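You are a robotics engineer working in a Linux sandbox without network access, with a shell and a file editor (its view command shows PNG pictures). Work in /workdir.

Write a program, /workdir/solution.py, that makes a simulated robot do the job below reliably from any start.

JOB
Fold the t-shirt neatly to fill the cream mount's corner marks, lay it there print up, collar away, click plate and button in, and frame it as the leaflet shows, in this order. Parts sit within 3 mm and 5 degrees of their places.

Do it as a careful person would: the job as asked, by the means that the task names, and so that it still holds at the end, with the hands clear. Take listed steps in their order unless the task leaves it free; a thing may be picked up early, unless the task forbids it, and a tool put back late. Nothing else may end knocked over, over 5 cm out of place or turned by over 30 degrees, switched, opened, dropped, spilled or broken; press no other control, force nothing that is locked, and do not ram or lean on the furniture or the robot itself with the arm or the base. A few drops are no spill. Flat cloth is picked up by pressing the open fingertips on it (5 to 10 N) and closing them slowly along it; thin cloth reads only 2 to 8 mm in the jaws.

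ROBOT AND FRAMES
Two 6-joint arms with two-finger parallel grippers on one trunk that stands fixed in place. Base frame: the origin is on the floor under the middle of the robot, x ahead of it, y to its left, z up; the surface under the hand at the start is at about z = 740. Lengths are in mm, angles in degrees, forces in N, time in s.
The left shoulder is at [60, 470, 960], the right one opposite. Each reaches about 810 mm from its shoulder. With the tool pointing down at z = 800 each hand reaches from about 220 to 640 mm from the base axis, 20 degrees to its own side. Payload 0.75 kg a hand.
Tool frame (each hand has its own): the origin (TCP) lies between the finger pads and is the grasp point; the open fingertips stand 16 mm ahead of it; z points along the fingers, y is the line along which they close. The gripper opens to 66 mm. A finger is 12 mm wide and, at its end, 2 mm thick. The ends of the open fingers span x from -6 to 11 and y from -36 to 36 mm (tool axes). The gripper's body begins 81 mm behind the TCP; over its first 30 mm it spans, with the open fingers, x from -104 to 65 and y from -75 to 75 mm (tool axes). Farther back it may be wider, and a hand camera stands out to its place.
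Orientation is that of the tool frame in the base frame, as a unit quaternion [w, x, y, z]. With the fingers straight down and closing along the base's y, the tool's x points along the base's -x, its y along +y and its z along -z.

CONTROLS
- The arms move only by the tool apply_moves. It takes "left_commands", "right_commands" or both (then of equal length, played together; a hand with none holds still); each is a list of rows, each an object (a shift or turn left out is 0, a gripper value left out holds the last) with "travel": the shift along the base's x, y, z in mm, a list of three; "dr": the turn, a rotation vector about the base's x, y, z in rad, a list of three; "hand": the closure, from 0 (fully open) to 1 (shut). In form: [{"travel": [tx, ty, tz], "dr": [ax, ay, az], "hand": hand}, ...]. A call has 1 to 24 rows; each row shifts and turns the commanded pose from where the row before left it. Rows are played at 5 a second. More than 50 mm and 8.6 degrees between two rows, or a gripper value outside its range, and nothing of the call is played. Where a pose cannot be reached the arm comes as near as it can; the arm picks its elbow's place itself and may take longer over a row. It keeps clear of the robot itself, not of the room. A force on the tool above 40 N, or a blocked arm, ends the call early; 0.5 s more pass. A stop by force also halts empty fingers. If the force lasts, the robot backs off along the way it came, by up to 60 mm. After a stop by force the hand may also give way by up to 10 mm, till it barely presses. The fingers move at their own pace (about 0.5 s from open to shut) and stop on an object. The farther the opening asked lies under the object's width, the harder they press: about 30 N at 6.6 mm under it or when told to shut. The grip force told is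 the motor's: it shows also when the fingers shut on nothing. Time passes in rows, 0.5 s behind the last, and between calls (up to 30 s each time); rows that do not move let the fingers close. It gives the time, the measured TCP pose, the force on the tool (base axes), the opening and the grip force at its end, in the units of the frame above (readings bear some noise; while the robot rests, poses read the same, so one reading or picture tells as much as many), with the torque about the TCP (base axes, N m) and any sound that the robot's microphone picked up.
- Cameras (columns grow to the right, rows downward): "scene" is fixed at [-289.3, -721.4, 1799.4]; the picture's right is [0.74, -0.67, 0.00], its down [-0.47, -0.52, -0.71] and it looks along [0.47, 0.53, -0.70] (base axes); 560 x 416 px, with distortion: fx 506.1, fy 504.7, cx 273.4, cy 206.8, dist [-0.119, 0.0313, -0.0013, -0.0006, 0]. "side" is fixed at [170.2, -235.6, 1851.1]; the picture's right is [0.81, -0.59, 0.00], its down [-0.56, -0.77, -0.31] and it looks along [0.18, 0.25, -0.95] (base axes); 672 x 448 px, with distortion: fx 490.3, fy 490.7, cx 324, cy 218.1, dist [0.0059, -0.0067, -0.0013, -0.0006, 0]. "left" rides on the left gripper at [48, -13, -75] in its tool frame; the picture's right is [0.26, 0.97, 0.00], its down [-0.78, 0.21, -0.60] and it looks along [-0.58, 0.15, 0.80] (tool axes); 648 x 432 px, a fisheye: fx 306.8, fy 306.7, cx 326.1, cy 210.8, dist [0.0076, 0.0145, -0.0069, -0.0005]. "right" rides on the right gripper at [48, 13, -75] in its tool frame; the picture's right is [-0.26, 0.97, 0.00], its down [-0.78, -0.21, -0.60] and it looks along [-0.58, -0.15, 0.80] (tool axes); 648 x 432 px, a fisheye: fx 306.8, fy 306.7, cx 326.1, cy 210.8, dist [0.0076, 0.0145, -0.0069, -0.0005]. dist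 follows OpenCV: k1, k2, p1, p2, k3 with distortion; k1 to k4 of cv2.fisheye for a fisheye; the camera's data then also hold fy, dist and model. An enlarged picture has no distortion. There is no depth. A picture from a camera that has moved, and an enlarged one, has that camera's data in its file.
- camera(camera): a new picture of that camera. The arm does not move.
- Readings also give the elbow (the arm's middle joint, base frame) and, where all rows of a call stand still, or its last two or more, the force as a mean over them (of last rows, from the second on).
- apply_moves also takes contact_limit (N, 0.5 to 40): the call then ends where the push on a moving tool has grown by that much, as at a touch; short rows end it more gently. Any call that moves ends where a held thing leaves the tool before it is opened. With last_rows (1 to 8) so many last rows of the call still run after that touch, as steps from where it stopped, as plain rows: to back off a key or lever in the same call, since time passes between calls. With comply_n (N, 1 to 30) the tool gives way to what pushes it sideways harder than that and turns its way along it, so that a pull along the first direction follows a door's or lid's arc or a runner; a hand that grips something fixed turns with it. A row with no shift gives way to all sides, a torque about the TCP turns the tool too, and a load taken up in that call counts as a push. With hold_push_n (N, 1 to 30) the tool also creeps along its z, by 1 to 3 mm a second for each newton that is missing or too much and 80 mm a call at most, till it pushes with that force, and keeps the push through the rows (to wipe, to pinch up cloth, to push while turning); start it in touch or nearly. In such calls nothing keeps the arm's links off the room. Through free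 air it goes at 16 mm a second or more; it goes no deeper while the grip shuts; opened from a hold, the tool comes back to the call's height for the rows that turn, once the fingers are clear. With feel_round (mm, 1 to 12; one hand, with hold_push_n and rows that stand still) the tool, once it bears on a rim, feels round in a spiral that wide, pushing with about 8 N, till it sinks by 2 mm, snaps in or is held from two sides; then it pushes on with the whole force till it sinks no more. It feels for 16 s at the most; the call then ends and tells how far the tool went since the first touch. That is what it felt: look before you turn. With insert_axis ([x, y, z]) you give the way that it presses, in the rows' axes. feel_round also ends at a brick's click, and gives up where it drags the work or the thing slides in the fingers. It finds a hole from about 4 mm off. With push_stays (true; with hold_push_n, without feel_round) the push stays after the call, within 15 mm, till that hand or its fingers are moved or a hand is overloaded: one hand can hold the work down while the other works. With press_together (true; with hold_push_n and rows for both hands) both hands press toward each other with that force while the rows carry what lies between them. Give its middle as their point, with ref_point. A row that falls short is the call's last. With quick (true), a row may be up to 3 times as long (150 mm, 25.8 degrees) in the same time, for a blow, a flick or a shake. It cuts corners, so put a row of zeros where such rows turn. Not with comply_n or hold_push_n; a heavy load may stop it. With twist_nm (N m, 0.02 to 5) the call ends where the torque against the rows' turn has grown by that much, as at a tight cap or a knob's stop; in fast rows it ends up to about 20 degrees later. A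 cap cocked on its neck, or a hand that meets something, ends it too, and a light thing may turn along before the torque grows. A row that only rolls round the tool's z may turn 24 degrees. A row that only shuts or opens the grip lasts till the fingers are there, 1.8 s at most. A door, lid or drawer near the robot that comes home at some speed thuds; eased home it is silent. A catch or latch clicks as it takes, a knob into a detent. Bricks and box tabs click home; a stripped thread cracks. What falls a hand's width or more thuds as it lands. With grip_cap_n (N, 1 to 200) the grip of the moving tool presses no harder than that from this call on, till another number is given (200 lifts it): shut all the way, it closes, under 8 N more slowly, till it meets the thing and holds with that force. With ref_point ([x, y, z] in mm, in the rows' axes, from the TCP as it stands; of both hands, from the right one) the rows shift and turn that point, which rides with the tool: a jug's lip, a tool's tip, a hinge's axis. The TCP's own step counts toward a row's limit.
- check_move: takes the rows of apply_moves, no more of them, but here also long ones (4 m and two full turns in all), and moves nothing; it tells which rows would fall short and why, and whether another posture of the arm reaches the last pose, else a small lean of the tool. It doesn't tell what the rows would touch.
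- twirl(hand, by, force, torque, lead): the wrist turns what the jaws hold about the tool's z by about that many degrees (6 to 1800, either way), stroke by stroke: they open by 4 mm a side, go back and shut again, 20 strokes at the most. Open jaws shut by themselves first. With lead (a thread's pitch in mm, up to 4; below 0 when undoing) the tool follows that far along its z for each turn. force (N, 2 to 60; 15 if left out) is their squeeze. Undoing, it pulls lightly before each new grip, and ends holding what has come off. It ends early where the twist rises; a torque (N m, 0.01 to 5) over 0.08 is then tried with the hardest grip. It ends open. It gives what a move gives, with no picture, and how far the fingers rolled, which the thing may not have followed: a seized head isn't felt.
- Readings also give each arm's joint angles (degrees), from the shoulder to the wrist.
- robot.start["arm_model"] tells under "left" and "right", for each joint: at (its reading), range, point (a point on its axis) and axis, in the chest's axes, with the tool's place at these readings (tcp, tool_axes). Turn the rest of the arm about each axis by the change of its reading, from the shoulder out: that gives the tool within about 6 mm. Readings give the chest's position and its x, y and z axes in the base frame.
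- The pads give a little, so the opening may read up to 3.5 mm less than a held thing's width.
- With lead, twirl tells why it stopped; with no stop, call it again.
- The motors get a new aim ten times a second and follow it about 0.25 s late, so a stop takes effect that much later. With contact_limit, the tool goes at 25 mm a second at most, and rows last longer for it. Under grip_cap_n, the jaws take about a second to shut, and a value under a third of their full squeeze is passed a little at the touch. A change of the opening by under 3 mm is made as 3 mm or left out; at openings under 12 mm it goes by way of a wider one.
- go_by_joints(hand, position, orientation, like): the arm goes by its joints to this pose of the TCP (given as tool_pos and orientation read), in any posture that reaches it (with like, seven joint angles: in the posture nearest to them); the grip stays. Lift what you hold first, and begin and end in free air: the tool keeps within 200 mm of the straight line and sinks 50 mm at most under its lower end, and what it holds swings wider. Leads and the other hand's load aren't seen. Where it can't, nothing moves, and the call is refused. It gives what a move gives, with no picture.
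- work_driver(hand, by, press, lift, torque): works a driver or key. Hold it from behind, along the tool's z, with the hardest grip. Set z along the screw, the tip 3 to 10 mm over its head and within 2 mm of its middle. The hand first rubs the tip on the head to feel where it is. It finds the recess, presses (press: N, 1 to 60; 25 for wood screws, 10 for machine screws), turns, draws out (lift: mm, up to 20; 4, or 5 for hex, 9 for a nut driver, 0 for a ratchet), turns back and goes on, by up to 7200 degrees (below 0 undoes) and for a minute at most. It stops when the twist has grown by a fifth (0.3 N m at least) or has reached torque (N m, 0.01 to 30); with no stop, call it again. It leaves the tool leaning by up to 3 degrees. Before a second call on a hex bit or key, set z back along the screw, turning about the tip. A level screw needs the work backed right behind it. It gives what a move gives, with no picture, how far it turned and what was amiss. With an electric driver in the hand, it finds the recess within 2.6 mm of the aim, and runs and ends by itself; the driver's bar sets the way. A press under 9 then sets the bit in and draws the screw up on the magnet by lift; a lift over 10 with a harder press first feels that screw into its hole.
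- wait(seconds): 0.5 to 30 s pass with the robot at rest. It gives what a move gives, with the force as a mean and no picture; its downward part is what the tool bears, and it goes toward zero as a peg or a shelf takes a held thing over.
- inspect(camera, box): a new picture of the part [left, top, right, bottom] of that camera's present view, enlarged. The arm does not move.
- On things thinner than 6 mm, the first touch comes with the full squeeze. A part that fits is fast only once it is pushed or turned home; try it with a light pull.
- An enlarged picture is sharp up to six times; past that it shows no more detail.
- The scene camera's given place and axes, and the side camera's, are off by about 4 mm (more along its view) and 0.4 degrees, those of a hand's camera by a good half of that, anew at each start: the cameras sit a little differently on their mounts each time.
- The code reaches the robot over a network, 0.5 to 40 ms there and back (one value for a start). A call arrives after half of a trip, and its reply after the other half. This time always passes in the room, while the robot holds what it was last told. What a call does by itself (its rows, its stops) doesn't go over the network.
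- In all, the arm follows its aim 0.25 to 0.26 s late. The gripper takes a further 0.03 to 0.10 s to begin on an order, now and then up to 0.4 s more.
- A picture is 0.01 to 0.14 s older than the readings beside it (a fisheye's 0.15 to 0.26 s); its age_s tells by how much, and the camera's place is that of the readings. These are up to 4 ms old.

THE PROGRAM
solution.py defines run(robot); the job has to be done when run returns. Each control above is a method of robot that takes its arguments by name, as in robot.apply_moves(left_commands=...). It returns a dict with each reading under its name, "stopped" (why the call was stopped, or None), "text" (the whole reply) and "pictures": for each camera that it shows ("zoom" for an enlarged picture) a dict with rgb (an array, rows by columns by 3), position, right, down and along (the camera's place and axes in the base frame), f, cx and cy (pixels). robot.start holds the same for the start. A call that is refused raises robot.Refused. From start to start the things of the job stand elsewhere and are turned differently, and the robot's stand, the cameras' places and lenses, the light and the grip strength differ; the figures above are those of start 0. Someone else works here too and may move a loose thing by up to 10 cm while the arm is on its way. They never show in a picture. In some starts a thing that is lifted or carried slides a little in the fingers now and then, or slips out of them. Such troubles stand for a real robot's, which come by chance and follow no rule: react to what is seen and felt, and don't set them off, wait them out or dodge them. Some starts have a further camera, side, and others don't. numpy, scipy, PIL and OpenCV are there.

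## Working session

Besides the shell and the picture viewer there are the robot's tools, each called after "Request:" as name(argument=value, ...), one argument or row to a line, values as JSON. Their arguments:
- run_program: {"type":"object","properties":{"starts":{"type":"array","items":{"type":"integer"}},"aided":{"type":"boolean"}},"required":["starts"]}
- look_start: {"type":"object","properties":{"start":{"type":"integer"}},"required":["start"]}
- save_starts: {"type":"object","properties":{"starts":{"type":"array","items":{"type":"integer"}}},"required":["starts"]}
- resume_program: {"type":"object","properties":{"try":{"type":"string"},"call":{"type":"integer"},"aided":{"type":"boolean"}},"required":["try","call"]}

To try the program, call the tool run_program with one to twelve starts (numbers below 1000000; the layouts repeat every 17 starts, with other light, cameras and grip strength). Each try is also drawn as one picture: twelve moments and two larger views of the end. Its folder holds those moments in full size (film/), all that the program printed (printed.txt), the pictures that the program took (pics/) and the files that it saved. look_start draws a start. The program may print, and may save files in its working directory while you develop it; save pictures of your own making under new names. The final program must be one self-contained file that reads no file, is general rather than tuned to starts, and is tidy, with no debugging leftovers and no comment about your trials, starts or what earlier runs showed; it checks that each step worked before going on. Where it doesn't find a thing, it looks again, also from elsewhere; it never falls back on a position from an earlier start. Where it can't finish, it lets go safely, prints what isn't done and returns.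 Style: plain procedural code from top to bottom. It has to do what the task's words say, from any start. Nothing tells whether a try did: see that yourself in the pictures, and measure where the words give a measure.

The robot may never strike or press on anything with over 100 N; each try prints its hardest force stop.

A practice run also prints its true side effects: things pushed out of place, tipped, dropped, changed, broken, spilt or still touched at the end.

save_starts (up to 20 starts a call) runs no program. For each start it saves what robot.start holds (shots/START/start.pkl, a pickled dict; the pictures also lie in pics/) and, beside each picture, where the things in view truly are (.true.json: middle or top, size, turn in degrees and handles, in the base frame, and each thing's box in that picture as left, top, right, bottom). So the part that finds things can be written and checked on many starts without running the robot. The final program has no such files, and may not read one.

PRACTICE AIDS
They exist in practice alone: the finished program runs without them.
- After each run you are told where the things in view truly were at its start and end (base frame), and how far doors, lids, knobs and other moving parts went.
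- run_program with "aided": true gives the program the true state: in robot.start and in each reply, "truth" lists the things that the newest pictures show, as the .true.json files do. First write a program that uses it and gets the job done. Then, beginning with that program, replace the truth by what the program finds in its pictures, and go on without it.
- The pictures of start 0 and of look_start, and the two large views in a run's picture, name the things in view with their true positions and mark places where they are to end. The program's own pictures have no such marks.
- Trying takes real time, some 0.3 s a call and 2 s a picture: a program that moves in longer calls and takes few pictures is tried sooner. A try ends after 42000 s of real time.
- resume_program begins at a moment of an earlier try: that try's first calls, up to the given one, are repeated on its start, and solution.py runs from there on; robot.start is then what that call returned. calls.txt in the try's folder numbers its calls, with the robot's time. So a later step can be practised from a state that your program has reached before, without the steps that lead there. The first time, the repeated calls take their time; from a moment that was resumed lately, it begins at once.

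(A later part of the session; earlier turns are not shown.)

```bash
cd /workdir; cat dev/p_6shirt.py dev/p_7fold.py
```

```text
# ---------------------------------------------------------------- seeing the shirt

def cloth(m):
    """Mask of the shirt on a chart; in sunlight parts of its yellow are bleached."""
    off = m.points - S.mount
    beside_mount = (abs(off[..., :2]) > MOUNT + 20).any(-1) & (off[..., 0] < 180)
    bleached = (m.rgb[..., 0] >= 250) & (m.rgb[..., 1] >= 235) & (beside_mount | (m.rgb[..., 1] >= 245) & (m.rgb[..., 2] < 190))
    mask = opened(closed(yellow(m.rgb) | bleached, 3), 7 / m.step)
    patches = cv2.connectedComponents(mask.astype(np.uint8))[1]
    return mask & (np.bincount(patches.ravel(), opened(yellow(m.rgb), 3).ravel()) * m.step ** 2 > 700)[patches]


def find_shirt(centre, half=240, step=1.0):
    """The shirt's outline and area. Where an arm hides it from the overhead camera, the other camera fills in."""
    for _ in range(2):
        mask, hidden = False, True
        for name in fixed_cameras():
            m = chart(view(name, centre, np.max(half)), centre, half, step)
            mask = mask | hidden & cloth(m)
            hidden = opened(~mask & ~green(m.rgb) & (m.rgb.max(-1) < 125), 25 / step)
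            if not (hidden & (cv2.dilate(mask.astype(np.uint8), disc(12 / step)) > 0)).any() and mask.any():
                break
        lines = [line for line in outlines(m, closed(mask, 5 / step)) if area(line) > 8000]
        if lines:
            return SimpleNamespace(line=lines[0], area=area(lines[0]))
        stand_back(*HANDS)
        half = np.max(half) + 150
    raise Stuck('the shirt was not found')


def along(polygon, step=3.0):
    """Points along a closed, level polygon."""
    polygon = np.c_[polygon, np.zeros(len(polygon))]
    return np.vstack([np.linspace(a, b, int(norm(b - a) / step) + 1, endpoint=False) for a, b in zip(polygon, np.roll(polygon, -1, 0))])


def fit_shape(line, model, guesses):
    """Origin and axes at which a model's points fit an outline best, and how far they lie off it."""
    tree, fits = cKDTree(line), []
    for origin, R in guesses:
        for _ in range(30):
            misses, index = tree.query(origin + model @ R.T)
            weights = 1 / (1 + (misses / 8) ** 2)
            a, b = np.average(model, 0, weights), np.average(line[index], 0, weights)
            H = (line[index] - b).T @ ((model - a) * weights[:, None])
            R = about_up(angle_of((H[0, 0] + H[1, 1], H[1, 0] - H[0, 1])))
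            origin = b - R @ a
        fits.append(SimpleNamespace(origin=origin, R=R, misses=misses))
    return min(fits, key=lambda fit: np.minimum(fit.misses, 25).mean())


def centred(line, model, yaws):
    return [(line.mean(0) - about_up(yaw) @ model.mean(0), about_up(yaw)) for yaw in yaws]


def farthest(line, near, direction, within=30):
    """The outline's tip in a direction, among its points near a place."""
    distance = np.linalg.norm((line - near)[:, :2], axis=1)
    points = line[distance < max(within, distance.min() + 5)]
    reach = points @ unit(direction)
    return points[reach > reach.max() - 1.5].mean(0)


def mirrored(half):
    return np.vstack([half, (half * (1, -1))[::-1]])


HEAP = along(vec([0, 2], [-24, -36], [-22, -59], [55, -148], [96, -156], [127, -151], [171, -107], [180, -60], [171, 1],
                 [134, -1], [62, -13], [36, -24]))
FLAT = along(mirrored(vec([0, 126], [198, 130], [200, 156], [260, 156], [290, 140], [345, 42], [332, 18])))


def find_heap():
    """The heap's pose, the hem corner that sticks out of it and its sleeve tip."""
    S.watched = find_shirt(on_mount(-20, 300, TABLE + 5), (200, 320), 2.0).line.mean(0)
    stand_back(*HANDS)
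    line = find_shirt(S.watched, 170).line
    heap = fit_shape(line, HEAP, centred(line, HEAP, range(0, 360, 20)))
    heap.line, heap.yaw = line, angle_of(heap.R[:, 0])
    heap.corner = level(farthest(line, heap.origin, heap.R @ heading(130)))
    heap.sleeve = level(farthest(line, on_shirt(heap, 180, 0), heap.R @ heading(50), 45))
    say('heap', heap.origin, round(heap.yaw, 1), (heap.corner - heap.origin) @ heap.R, (heap.sleeve - heap.origin) @ heap.R, np.percentile(heap.misses, [50, 90]))
    return heap


def has_moved(heap):
    """Whether cloth shows well outside the outline that the heap had."""
    m = chart(view(fixed_cameras()[0], heap.line.mean(0), 220), heap.line.mean(0), 220, 2.0)
    before = heap.line[:, :2].astype(np.float32)
    line = np.vstack([heap.line] + [each for each in outlines(m, cloth(m)) if area(each) > 3000])
    outside = [cv2.pointPolygonTest(before, (float(x), float(y)), True) < -10 for x, y, _ in line[::3]]
    say('moved', sum(outside))
    return sum(outside) > 8


def on_shirt(shirt, s, d, z=TABLE):
    return level(shirt.origin + shirt.R @ vec(s, d, 0), z)


def side_edge(shirt, s, side):
    """How far from the middle line the shirt's edge lies on one side, this far from the hem."""
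    local = (shirt.line - shirt.origin) @ shirt.R
    off = abs(local[:, 0] - s)
    return (side * local[off < off.min() + 6, 1]).max()


def fold_zone():
    return vec(S.edge + 170, S.lane, TABLE + 5)


def find_laid():
    """The shirt as it lies spread out, face down."""
    shirt = find_shirt(fold_zone())
    vars(shirt).update(vars(fit_shape(shirt.line, FLAT, centred(shirt.line, FLAT, (-20, 0, 20)))))
    say('flat', shirt.origin, round(angle_of(shirt.R[:, 0]), 1), round(shirt.area), np.percentile(shirt.misses, [50, 90, 100]), edges(shirt))
    return shirt


def hem_corner(shirt, side):
    """How far from the hem and from the middle line the hem's corner on one side lies."""
    s, d, _ = (farthest(shirt.line, on_shirt(shirt, 0, side * 126), shirt.R @ vec(-1, side, 0), 45) - shirt.origin) @ shirt.R
    return s, side * d


def find_packet(centre, toward):
    shirt = find_shirt(centre, 170)
    packet = box_round(shirt.line, toward)
    say('packet', packet.middle - centre, 'yaw %.1f size %.0f %.0f fill %.2f' % (packet.yaw, packet.length, packet.width, shirt.area / packet.length / packet.width))
    return packet


# ---------------------------------------------------------------- handling cloth

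def level_grip(hand, point, yaw):
    """An attitude near this yaw that reaches a point with both fingertips level."""
    outward = bearing(hand, point)
    for share in np.linspace(0, 1, 7):
        turned = yaw + share * (nearest(outward, yaw) - yaw)
        for lean in range(0, 46 if share == 1 else 21, 2):
            R = attitude(turned, lean * heading(nearest(turned, outward)))
            if spare_reach(hand, point, R) > 12:
                return R
    return R


def holds_cloth(*hands):
    return all(0.8 < gap(h) < 20 for h in hands)


def touching(point, R, opening):
    """Where the fingertips' middle is when their lowest corner rests on a point."""
    rise = max(3 * R[2, 0], -8.7 * R[2, 0]) + opening / 2 * abs(R[2, 1])
    return point + rise * UP - level(R[:, 0], 0) * (3 - 12 * np.clip(R[2, 0], -0.33, 0.33))


def pinch(spots, opening=30, thickness=3, push=7):
    """Pinches up cloth. spots gives by hand a point on the surface under it, an attitude and the way into the cloth."""
    for attempt in range(3):
        def tips(width, rise, **options):
            return {h: way(touching(point + 4 * attempt * inward, R, width) + rise * UP, R, width, **options)
                    for h, (point, R, inward) in spots.items()}

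        move([tips(opening, 30 if attempt else 90), tips(opening, thickness + 12)])
        settle(*spots, within=2.5, degrees=1.5, rounds=2)
        move([tips(opening, thickness / 2, rows=2), tips(opening, thickness / 2, push=push - 1, rows=2),
              tips(0, thickness / 3, push=push, rows=4), tips(0, thickness / 3, push=push - 1, rows=2)])
        say('pinch', [(h, aim_of(h), tip_of(h) - aim_of(h), round(force(h)[2]), gap(h)) for h in spots])
        move([{h: way(tip_of(h) + 16 * UP, rows=2) for h in spots}])
        spots = {h: spot for h, spot in spots.items() if not holds_cloth(h)}
        if not spots:
            return True
        push += 2
    return False


def release(*hands, opening=30, away=None):
    """Opens the fingers and draws them out of the cloth."""
    away = away or {h: 0 * UP for h in hands}
    move([{h: way() for h in hands}, {h: way(opening=opening) for h in hands},
          {h: way(aim_of(h) + away[h] - 30 * S.aim[h][1][:, 2], speed=100) for h in hands}])


def swing(ends, heights, pointed=0.0, n=8, speed=140, attitudes=None):
    """Carries what the hands hold over to their ends, in arcs that are round or more pointed."""
    starts = {h: S.aim[h] for h in ends}
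    legs = []
    for t in np.linspace(0, np.pi, n + 1)[1:]:
        s = (1 - np.cos(t)) / 2
        rise = (1 - pointed) * np.sin(t) + pointed * (1 - abs(2 * s - 1))
        legs.append({h: way(tip + s * (ends[h] - tip) + rise * heights[h] * UP,
                            turn(s * rotvec((attitudes or {}).get(h, R) @ R.T)) @ R, speed=speed) for h, (tip, R) in starts.items()})
    return move(legs)


def draw_heap(heap):
    """Drags the heap by its sleeve tip, off what lies under it and till the left hand can reach its hem corner."""
    shift = next((shift for shift in np.arange(60, 400, 10)[:, None] * heading(100)
                  if norm((heap.corner + shift - shoulder('left'))[:2]) < 640), 150 * heading(130))
    point = heap.sleeve + heap.R @ vec(-10, -14, 0)
    end = level(point + shift + 40 * unit(shift), TABLE + 14)
    hand = min(HANDS, key=lambda h: max(norm((each - shoulder(h))[:2]) for each in (point, end)))
    if pinch({hand: (point, level_grip(hand, point, nearest(heap.yaw + 45, bearing(hand, point))), heading(heap.yaw - 130))}, 26):
        go(hand, way(end, speed=150))
    release(hand)
    stand_back(hand)


def scooping(point, inward):
    """An attitude of the right hand with its outer finger well below the inner one, so that it gets under an edge."""
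    leant = [within_reach('right', point, attitude(angle_of(inward) - 90, side * inward)) for side in range(30, -1, -5)]
    R = next((each for each in leant if spare_reach('right', point, each) > 8 and each[2, 2] < -0.64), leant[-1])
    return next((each for each in (R @ about_up(spin) for spin in range(40)) if each[2, 1] > 0.45), R @ about_up(40))


def take_hem(heap):
    """Takes the hem corner that sticks out of the heap in the left hand, and the one on its top in the right."""
    corner = heap.corner + heap.R @ vec(10, -9, 0)
    R = level_grip('left', corner, heap.yaw - 65)
    go('left', way(corner + 90 * UP, R, 36))
    if has_moved(heap) or not pinch({'left': (corner, R, heading(heap.yaw - 50))}, 36):
        return False
    go('left', way(corner + 25 * UP + 15 * heading(heap.yaw + 117), attitude(heap.yaw - 60, 38 * heading(heap.yaw - 62))))
    inward = heading(heap.yaw + 73)
    for first, last, z, opening in V['scoops']:
        start, end = (on_shirt(heap, 70.5, -140, z) + inset * inward for inset in (first, last))
        R = scooping(end, inward)
        go('right', way(start + 70 * UP - 20 * inward, R, opening), way(start + 35 * UP))
        settle('right', within=2, degrees=2, rounds=2)
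        go('right', way(start, speed=80), way(end), way(opening=0, rows=3), way(rows=2))
        say('scoop', (first, last, z, opening), tip_of('right') - aim_of('right'), gap('right'))
        go('right', way(end + 50 * UP))
        say('hem', gap('left'), gap('right'))
        if holds_cloth('right'):
            break
    return holds_cloth(*HANDS)


def lay_out():
    """Lifts the shirt by its hem corners and lays it toward the robot, so that it lies face down, collar away."""
    def both(x, z, width=122, lean=20, speed=240):
        return [way(vec(S.edge + x, S.lane + SIDE[h] * width, z), attitude(0, (lean, -SIDE[h] * lean)), speed=speed) for h in HANDS]

    return go_both(both(147, 950, 90), both(177, 1130), both(292, 1100), both(302, 1070), both(217, 950, lean=12),
                   both(127, 840, lean=4), both(27, 765, lean=0), both(12, 752, lean=0, speed=60))


def spread_shirt():
    """Gives the shirt as it lies flat, face down and collar away, with nothing else in its way."""
    for _ in range(3):
        if take_hem(clear_way()):
            break
        release(*HANDS)
        stand_back(*HANDS)
    else:
        raise Stuck('the hem could not be taken')
    say('caught', caught())
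    S.watched = fold_zone()
    lay_out()
    release(*HANDS, opening=24)
    stand_back(*HANDS)
    shirt = find_laid()
    if np.percentile(shirt.misses, 90) > 15:
        raise Stuck('the shirt does not lie flat')
    return shirt


def fold_in(shirt, side, grips, inset):
    """Folds the shirt's edge on one side inward. grips tells by hand how far from the hem and from the middle it is taken."""
    yaw, inward = angle_of(shirt.R[:, 0]), -side * shirt.R[:, 1]
    spots, ends, heights = {}, {}, {}
    for h, (s, d) in grips.items():
        point = on_shirt(shirt, s, side * d)
        spots[h] = (point, level_grip(h, point, yaw - side * 15 * (s > 100)), inward)
        ends[h] = on_shirt(shirt, s + V['ahead'] * (s > 100) - V['back'] * (s < 100), side * (2 * V['fold'] - d + inset), TABLE + V['land_z'])
        heights[h] = V['arc'] * 2 * (d - V['fold'])
    if pinch(spots, V['open']):
        swing(ends, heights, n=6)
    release(*grips, opening=22, away={h: 6 * inward for h in grips})
    stand_back(*grips)
    shirt.line = find_shirt(fold_zone()).line
    say('edges', grips, edges(shirt))


def fold_sides(shirt):
    """Folds each side in, the nearer hand at the sleeve and the other at the hem, then mends what still sticks out."""
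    for near, far in (HANDS, HANDS[::-1]):
        side = SIDE[near]
        s, d = hem_corner(shirt, side)
        sleeve, hem = (V['sleeve'], side_edge(shirt, V['sleeve'], side) - V['in']), (s + 14, d - 11)
        if V['two']:
            fold_in(shirt, side, {near: sleeve, far: hem}, 0)
        else:
            fold_in(shirt, side, {near: hem}, 0)
            fold_in(shirt, side, {near: (V['sleeve'], side_edge(shirt, V['sleeve'], side) - V['in'])}, 0)
    for h in 2 * HANDS:
        d, s = max((side_edge(shirt, s, SIDE[h]), s) for s in range(14, 310, 8))
        if d > V['fold'] + 22:
            fold_in(shirt, SIDE[h], {h: (s, d - 7)}, -10)


def fold_in_half(shirt):
    """Folds the collar end over onto the hem, a shoulder in each hand."""
    spots, ends, attitudes = {}, {}, {}
    offset = {s: (side_edge(shirt, s, 1) - side_edge(shirt, s, -1)) / 2 for s in (20, V['s'])}
    for h in HANDS:
        s, d = V['s'], SIDE[h] * (side_edge(shirt, V['s'], SIDE[h]) - V['inset'])
        point = on_shirt(shirt, s, d)
        outward = bearing(h, point)
        spots[h] = (point, within_reach(h, point - 15 * UP, attitude(outward, 14 * heading(outward))), -shirt.R @ unit(vec(1, SIDE[h], 0)))
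        ends[h] = on_shirt(shirt, V['land'] - s, d + SIDE[h] * V['taut'] + offset[20] - offset[V['s']], TABLE + V['low'])
        attitudes[h] = attitude(-SIDE[h] * V['yaw'], (0, -SIDE[h] * V['apart']))
    if pinch(spots, V['shoulder'], 8):
        swing(ends, {h: V['height'] for h in HANDS}, 1, 10, 180, attitudes)
    release(*HANDS, opening=26, away={h: shirt.R @ vec(-6, 4 * SIDE[h], 0) for h in HANDS})
    stand_back(*HANDS)


def fold_shirt():
    shirt = spread_shirt()
    fold_sides(shirt)
    fold_in_half(shirt)
    return find_packet(on_shirt(shirt, 85, 0, TABLE + 9), 0)


def tow(axle, goal):
    """Waypoints that lead the packet, which trails the hand like a cart, round two bends till it faces the robot."""
    last = V['bend']
    far = goal[0] + last
    first = min(axle[1] - goal[1] - last, far - axle[0])
    return [way(vec(far - radius, y, TABLE + V['tow']) + radius * heading(angle + 90) + V['trail'] * heading(angle),
                attitude(angle + 88), speed=140)
            for radius, y, start in ((first, axle[1] - first, 0), (last, goal[1] + last, -90)) for angle in np.linspace(start, start - 90, 13)]


def tow_to_mount(packet):
    ahead = heading(packet.yaw)
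    point = level(packet.middle + (packet.length / 2 - 8) * ahead)
    if pinch({'right': (point, level_grip('right', point, packet.yaw + 90), -ahead)}, 36, 12):
        end = on_mount(8 - packet.length / 2, 0, BOARD + 10)
        go('right', *tow(point - vec(V['trail'], 0, 0), end + vec(V['trail'] + 8, 0, 0)), way(end, attitude(-90), speed=60))
    release('right', opening=36)
    stand_back('right')


def nudge(packet):
    """Slides the packet to the middle of the marks and turns it square, under the spread fingertips."""
    start, end = level(packet.middle, BOARD + 11), on_mount(0, 0, BOARD + 11)
    R = level_grip('right', start, V['nudge_yaw'])
    go('right', way(start + 70 * UP, R, 66), way(start + 25 * UP))
    settle('right', within=2)
    go('right', way(start, speed=60), way(push=V['nudge'], rows=2),
       way(end, about_up(-packet.yaw) @ R, push=V['nudge'], rows=5), way(push=V['nudge'], rows=2))
    say('nudged', tip_of('right') - aim_of('right'))
    go('right', way(end + 50 * UP, speed=100))
    stand_back('right')


def lay_on_mount(packet):
    S.watched = S.mount
    tow_to_mount(packet)
    for _ in range(3):
        packet = find_packet(on_mount(0, 0, BOARD + 9), 0)
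        say('laid', laid())
        if norm((packet.middle - S.mount)[:2]) < 4 and abs(packet.yaw) < 2:
            break
        if norm((packet.middle - S.mount)[:2]) > 50:
            raise Stuck('the shirt did not get to the mount')
        if _ < 2:
            nudge(packet)


def clear_way():
    """Moves frame, plate and button from where the shirt is to be folded. Gives the heap, ready to be taken."""
    S.edge, S.lane = max(S.mount[0] - 225, 255), np.clip(0, S.mount[1] + 240, S.mount[1] + 420)
    for _ in range(5):
        frame = find_frame()
        if frame.top[1] - abs(frame.R[1, :2]) @ FRAME > S.lane + 175:
            break
        shift_frame(frame, vec(S.mount[0] - 30, min(S.lane + 330, S.mount[1] + 715), 0))
    else:
        raise Stuck('the frame could not be moved out of the way')
    for _ in range(4):
        parked, heap = all([park_part(name) for name in HOLES]), find_heap()
        if parked and norm((heap.corner - shoulder('left'))[:2]) < 665:
            return heap
        draw_heap(heap)
    raise Stuck('plate or button was not found')
```

```bash
cd /workdir; cat dev/devtools.py; cat /tmp/e.py; cat tools/v tools/o tools/l; tail -30 runs/045_start289/solution.py
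```

```text
# ---- development harness
import pickle, time, os, sys, glob, copy, json
class Logged:
    def __init__(s, r, n=0):
        s.r, s.n, s.start, s.Refused = r, n, r.start, r.Refused
        s.t0 = time.time(); s.pending = False
        s.log = open('log.txt', 'w')
    def flush(s):
        if s.pending:
            os.makedirs('state', exist_ok=True)
            pickle.dump({**vars(S), **s.after}, open('state/%d.pkl' % s.n, 'wb'))
    def __getattr__(s, name):
        f = getattr(s.r, name)
        def call(**k):
            s.flush()
            t = time.time(); rep = f(**k); s.n += 1; s.pending = True
            s.after = copy.deepcopy({k: getattr(S, k) for k in ('sent', 'aim', 'opening', 'sense', 'reading', 'push')})
            s.after['_fix'] = [(h, not rep['stopped']) for h in HANDS if h + '_commands' in k]
            o = {a: (len(b) if a.endswith('commands') else b) for a, b in k.items()}
            line = '#%d %s %s real %.1f/%.0f' % (s.n, name, o, time.time() - t, time.time() - s.t0)
            if 'time_s' in rep:
                line += ' t=%.1f' % rep['time_s']
                for h in HANDS:
                    if h + '_commands' in k or name == 'wait':
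                        S.now.update({a: b for a, b in rep.items() if a != 'pictures'}); line += ' | %s %s e%s F%s g%.1f' % (h[0], tip_of(h).round().astype(int).tolist(), (tip_of(h) - aim_of(h)).round(1).tolist(), [round(f) for f in rep[h + '_contact_force']], rep[h + '_finger_gap'])
                extra = [l for l in rep['text'].split('\n') if not l.startswith(('time_s', 'left_', 'right_', 'chest')) and 'joints allow' not in l and not l.startswith('stops so far') or 'stopped' in l]
                line += ' ' + str(extra) if extra else ''
            if rep.get('stopped'): line += ' STOP ' + str(rep['stopped'])
            s.log.write(line + '\n'); s.log.flush()
            os.makedirs('shots', exist_ok=True)
            for c, p in rep.get('pictures', {}).items():
                q = dict(p); q['rgb'] = cv2.imencode('.jpg', p['rgb'][:, :, ::-1], [cv2.IMWRITE_JPEG_QUALITY, 97])[1]
                pickle.dump({'cam': q, 'name': k.get('camera'), 'zoom': c == 'zoom', 'now': {a: b for a, b in S.now.items() if a not in ('text', 'arm_model')}, 'truth': rep.get('truth'), 'S': {a: b for a, b in vars(S).items() if a not in ('now', 'truth')}}, open('shots/%d.pkl' % s.n, 'wb'))
            if name == 'inspect':
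                fr = sys._getframe(1); names = []
                while fr: names.append(fr.f_code.co_name); fr = fr.f_back
                tag = next(n for n in names if n not in ('enlarged', 'view', 'find_shirt', 'close_look', 'lying_frame', 'sight_frame') and n[0] != '<')
                if tag not in ('look_for', 'calibrate', 'snap'): keep(tag.replace('_', '') + ('' if k['camera'] != 'scene' else '2'), rep['pictures']['zoom'])
            if rep.get('truth'): S.truth = {**getattr(S, 'truth', {}), **{t['name'].split()[-1]: t for t in rep['truth']}}
            return rep
        return call
def say(*a):
    robot.log.write(' '.join(str(x) for x in a) + '\n'); robot.log.flush()
def dev_begin(r, run=None, call=0, state=None):
    global robot
    np.set_printoptions(precision=1, suppress=True, linewidth=200)
    if run is None:
        begin(Logged(r))
    else:
        robot = Logged(r, call)
        vars(S).update(pickle.load(open('/workdir/runs/%s/state/%d.pkl' % (run, state or call), 'rb')))
        vars(S).setdefault('clicks', 0); vars(S).setdefault('watched', S.mount)
        for h, keep_aim in vars(S).pop('_fix'): take_stand(h, keep_aim)
    if r.start.get('truth'): S.truth = {**getattr(S, 'truth', {}), **{t['name'].split()[-1]: t for t in r.start['truth']}}
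def keep(name, c):
    cv2.imwrite('v_%03d_%s.png' % (robot.n, name), c['rgb'][:, :, ::-1]); return c
def snap(name, centre=(460, 30, 745), half=230, cam=None):
    return keep(name, view(cam or fixed_cameras()[0], vec(*centre), half))
def shirt():
    t = S.truth['t-shirt']; say('shirt', {k: t.get(k) for k in ('centre', 'own_corners', 'neck', 'lies_open', 'top_z')}); return t
def edges(shirt): return [[round(side_edge(shirt, s, side)) for s in (15, 100, 180, 255, 310)] for side in (1, -1)]
def caught():
    snap('held', aim_of('right'), 150)
    if not hasattr(S, 'truth'): return
    own = vec(*S.truth['t-shirt']['own_corners']); return own[0] - tip_of('right'), own[3] - tip_of('right'), own[1] - tip_of('left')
def laid():
    snap('oblique', S.mount, 140, fixed_cameras()[-1])
    if not hasattr(S, 'truth'): return
    t = S.truth['t-shirt']; return (vec(*t['corners']) - S.mount)[:, :2].round().tolist(), vec(*t['neck']) - S.mount, t['top_z']
def main(r, *steps):
    try:
        for step in steps: step()
        say('FINISHED')
    except Stuck as e: say('STUCK', e); print('STUCK', e)
    except Exception:
        import traceback; say('CRASH', traceback.format_exc()); print('CRASH')
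def rigid(): main(robot, lambda: click_in('plate'), lambda: click_in('button'), set_frame)
def start_no(): return int(os.getcwd().split('start')[-1].split('_')[0])
def run_no(): return int(os.path.basename(os.getcwd()).split('_')[0])
def layout_truth():
    th = {}
    for f in glob.glob('/workdir/shots/%d/pics/*.true.json' % (start_no() % 17)):
        for t in json.load(open(f))['things']: th[t['name'].split()[-1]] = t
    S.truth = {**th, **getattr(S, 'truth', {})}
def done(): robot.flush()
def angles(hand, p, R):
    e, w, spare = posture(hand, p, R); az = bearing(hand, w); o = heading(az)
    up = np.degrees(np.arctan2((e - shoulder(hand)) @ o, (e - shoulder(hand))[2])); fore = np.arctan2((w - e) @ o, (w - e)[2])
    roll, pitch, spin = Rotation.from_matrix((about_up(az) @ turn([0, fore, 0])).T @ R).as_euler('ZYZ', degrees=True)
    return vec(az, up - ELBOW_SET, np.degrees(fore) - up + ELBOW_SET, roll, pitch, spin, spare)
def body_points(tip, R, opening):
    op = opening / 2; P = []
    for lo, hi in (((-25, -77, -100), (25, 77, -65)), ((-110, -27, -135), (-45, 27, -92)), ((42, -25, -92), (67, 25, -68)), ((-35, -35, -230), (35, 35, -100)), ((-27, -op - 26, -62), (27, op + 26, -50)), ((-6, -op - 2, 14), (8, op + 2, 16))):
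        P.append(np.stack(np.meshgrid(*[np.linspace(a, b, max(2, int((b - a) / 14) + 1)) for a, b in zip(lo, hi)]), -1).reshape(-1, 3))
    return np.vstack(P) @ R.T + tip - TIP * R[:, 2]
_plan = plan
def plan(legs):
    from scipy.spatial import cKDTree
    steps = _plan(legs); worst = 999; told = set()
    for i, st in enumerate(steps):
        for h, (tip, R, g, _) in st.items():
            q = angles(h, tip - TIP * R[:, 2], R)
            if h not in told and not (q[6] > -1 and 12 < q[4] < 125 and abs(q[5]) < 173 and abs(q[3]) < 100 and q[2] < 172): say('UNREACHABLE', h, i, tip, q); told.add(h)
        both = [(st.get(h) or (*S.aim[h], S.opening[h]))[:3] for h in HANDS]
        if norm(both[0][0] - both[1][0]) < 330:
            d = cKDTree(body_points(*both[0])).query(body_points(*both[1]))[0].min()
            if d < worst: worst, k = d, i
    if worst < 22: say('CLOSE', round(worst), 'row', k)
    return steps
def true_part(name, part):
    t = getattr(S, 'truth', {}).get(name)
    if not t: return ''
    MT={0:(410,-247),1:(510,-248),2:(510,-348),3:(460,-198),4:(510,-448),5:(460,-298),6:(460,-298),7:(460,-298),8:(460,-498),9:(510,-248),10:(510,-248),11:(510,-248),12:(460,-198),13:(460,-298),14:(560,-398),15:(460,-298),16:(510,-248)}
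    return 'TRUE tilt %d err %s' % (t['tilt'], part.top - 8.5 * part.R[:, 2] - (vec(*t['centre']) + S.mount - vec(*MT[start_no() % 17], BOARD)))
def run(r):
    global V
    dev_begin(r); i=start_no()%17
    V=dict(cap=[5,5,200][i%3],deeper=[0,0,0,-2][i%4],peck=[3,1][i//2%2])
    say(V)
    def cycle(name):
        if look_for(name) is None: return say('unseen',name)
        for k in range(3 if name=='button' else 2):
            if bring_to(name,IN_HOLDER[name]): sits_in(name,IN_HOLDER[name])
            stand_back('right')
            if k==(2 if name=='button' else 1): break
            hold=take_part(name)
            if hold: put_down(name,hold)
            stand_back('right')
        return True
    def job():
        calibrate(); ok={n:cycle(n) for n in ('button','plate')}
        for n in ('plate','button'):
            if ok[n]: click_in(n)
    main(r,job); done()
#!/usr/bin/env python3
# tools/v RUN PATTERN[,PATTERN] [cols] [width] [starts]: montage of a batch's v_ pictures
import sys,glob,cv2
sys.path.insert(0,'/workdir/tools')
from mont import mont
a=sys.argv[1:]+[None]*4
ims=[]
for run in a[0].split(','):
  for d in sorted(glob.glob('/workdir/runs/%03d_*'%int(run)),key=lambda d:int(d.split('start')[1])):
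    s=d.split('start')[1]
    if a[4] and s not in a[4].split(','): continue
    fs=sorted({f for p in a[1].split(',') for f in glob.glob(d+'/v_*_%s.png'%p)})
    for f in fs:
        im=cv2.imread(f); w=int(a[3] or 400); im=cv2.resize(im,(w,int(im.shape[0]*w/im.shape[1])),interpolation=cv2.INTER_AREA)
        cv2.putText(im,s+' '+f.split('/v_')[1][:-4],(3,14),0,.45,(0,0,255),1,cv2.LINE_AA); ims.append(im)
mont(ims,cols=int(a[2] or 4),w=int(a[3] or 400))
#!/usr/bin/env python3
# tools/o RUN PATTERNS x0,x1,y0,y1 cols res [starts]: top-down montage; 'm' prefix = relative to the mount, 'z' = relative to fold zone
exec(open('/workdir/dev/an.py').read())
a=sys.argv[1:]+[None]*4; rel=a[2][0] if a[2][0] in 'mz' else ''; box=np.array(list(map(float,a[2].lstrip('mz').split(',')))); res=float(a[4]); ims=[]
for n in a[0].split(','):
  for run in runs_of(int(n)):
    s=run.split('start')[1]
    if a[5] and s not in a[5].split(','): continue
    for f in sorted({f for p in a[1].split(',') for f in glob.glob(f'/workdir/runs/{run}/v_*_{p}.png')}):
        k=os.path.basename(f)[:-4].split('_'); c=shot(run,int(k[1]))
        o=np.repeat({'':vec(0,0),'m':S.mount[:2],'z':vec(getattr(S,'edge',0),getattr(S,'lane',0))}[rel],2)
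        ims.append(plan_view(c,*(box+o),res,755,s+' '+k[1]+k[2]))
mont(ims,cols=int(a[3]),w=ims[0].shape[1])
#!/bin/bash
# tools/l RUN [start]: condensed log
for n in $(echo $1 | tr , ' '); do for d in /workdir/runs/$(printf %03d $n)_start${2:-*}; do echo "== $(basename $d)"; sed -E "s/apply_moves//; s/_commands//g; s/'//g; s/\{camera: (\w+), box[^}]*\}/\1/; s/array//g; s/ +/ /g; s/\(the readings are from after the stop\)//; s/; the commanded pose is now the measured one//g; s/ STOP .*/ STOP/" $d/log.txt | grep -v "${3:-^shirt}" | cut -c1-${W:-230}; tail -n 8 $d/printed.txt; done; done
    return vec(az, up - ELBOW_SET, np.degrees(fore) - up + ELBOW_SET, roll, pitch, spin, spare)
def body_points(tip, R, opening):
    op = opening / 2; P = []
    for lo, hi in (((-25, -77, -100), (25, 77, -65)), ((-110, -27, -135), (-45, 27, -92)), ((42, -25, -92), (67, 25, -68)), ((-35, -35, -230), (35, 35, -100)), ((-27, -op - 26, -62), (27, op + 26, -50)), ((-6, -op - 2, 14), (8, op + 2, 16))):
        P.append(np.stack(np.meshgrid(*[np.linspace(a, b, max(2, int((b - a) / 14) + 1)) for a, b in zip(lo, hi)]), -1).reshape(-1, 3))
    return np.vstack(P) @ R.T + tip - TIP * R[:, 2]
_plan = plan
def plan(legs):
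    from scipy.spatial import cKDTree
    steps = _plan(legs); worst = 999; told = set()
    for i, st in enumerate(steps):
        for h, (tip, R, g, _) in st.items():
            q = angles(h, tip - TIP * R[:, 2], R)
            if h not in told and not (q[6] > -1 and 12 < q[4] < 125 and abs(q[5]) < 173 and abs(q[3]) < 100 and q[2] < 172): say('UNREACHABLE', h, i, tip, q); told.add(h)
        both = [(st.get(h) or (*S.aim[h], S.opening[h]))[:3] for h in HANDS]
        if norm(both[0][0] - both[1][0]) < 330:
            d = cKDTree(body_points(*both[0])).query(body_points(*both[1]))[0].min()
            if d < worst: worst, k = d, i
    if worst < 22: say('CLOSE', round(worst), 'row', k)
    return steps
job = run
def run(r):
    global V, begin
    dev_begin(r); i=[0,1,2,3,4,5,8,9,12,13,14,15].index(start_no()%17)
    V=dict(scoops=[(8,14,766,38),(12,16,761,42),(14,20,757,44)],open=24,two=i%4!=2,sleeve=[240,225][i%2],ahead=[6,0][i//2%2],back=[0,4][i//2%2],fold=72,land_z=18,arc=.36,
       s=314,inset=9,shoulder=[26,20][i//3%2],land=345,taut=[3,9][i%2],low=22,yaw=[90,140,115][i%3],apart=29,height=125,tow=32,bend=70,trail=100,nudge=[2,5][i%2],nudge_yaw=[0,90][i//2%2])
    V['in']=[22,16][i%2]
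    say(V)
    begin=lambda g: None
    main(r,lambda: job(robot)); done()
```

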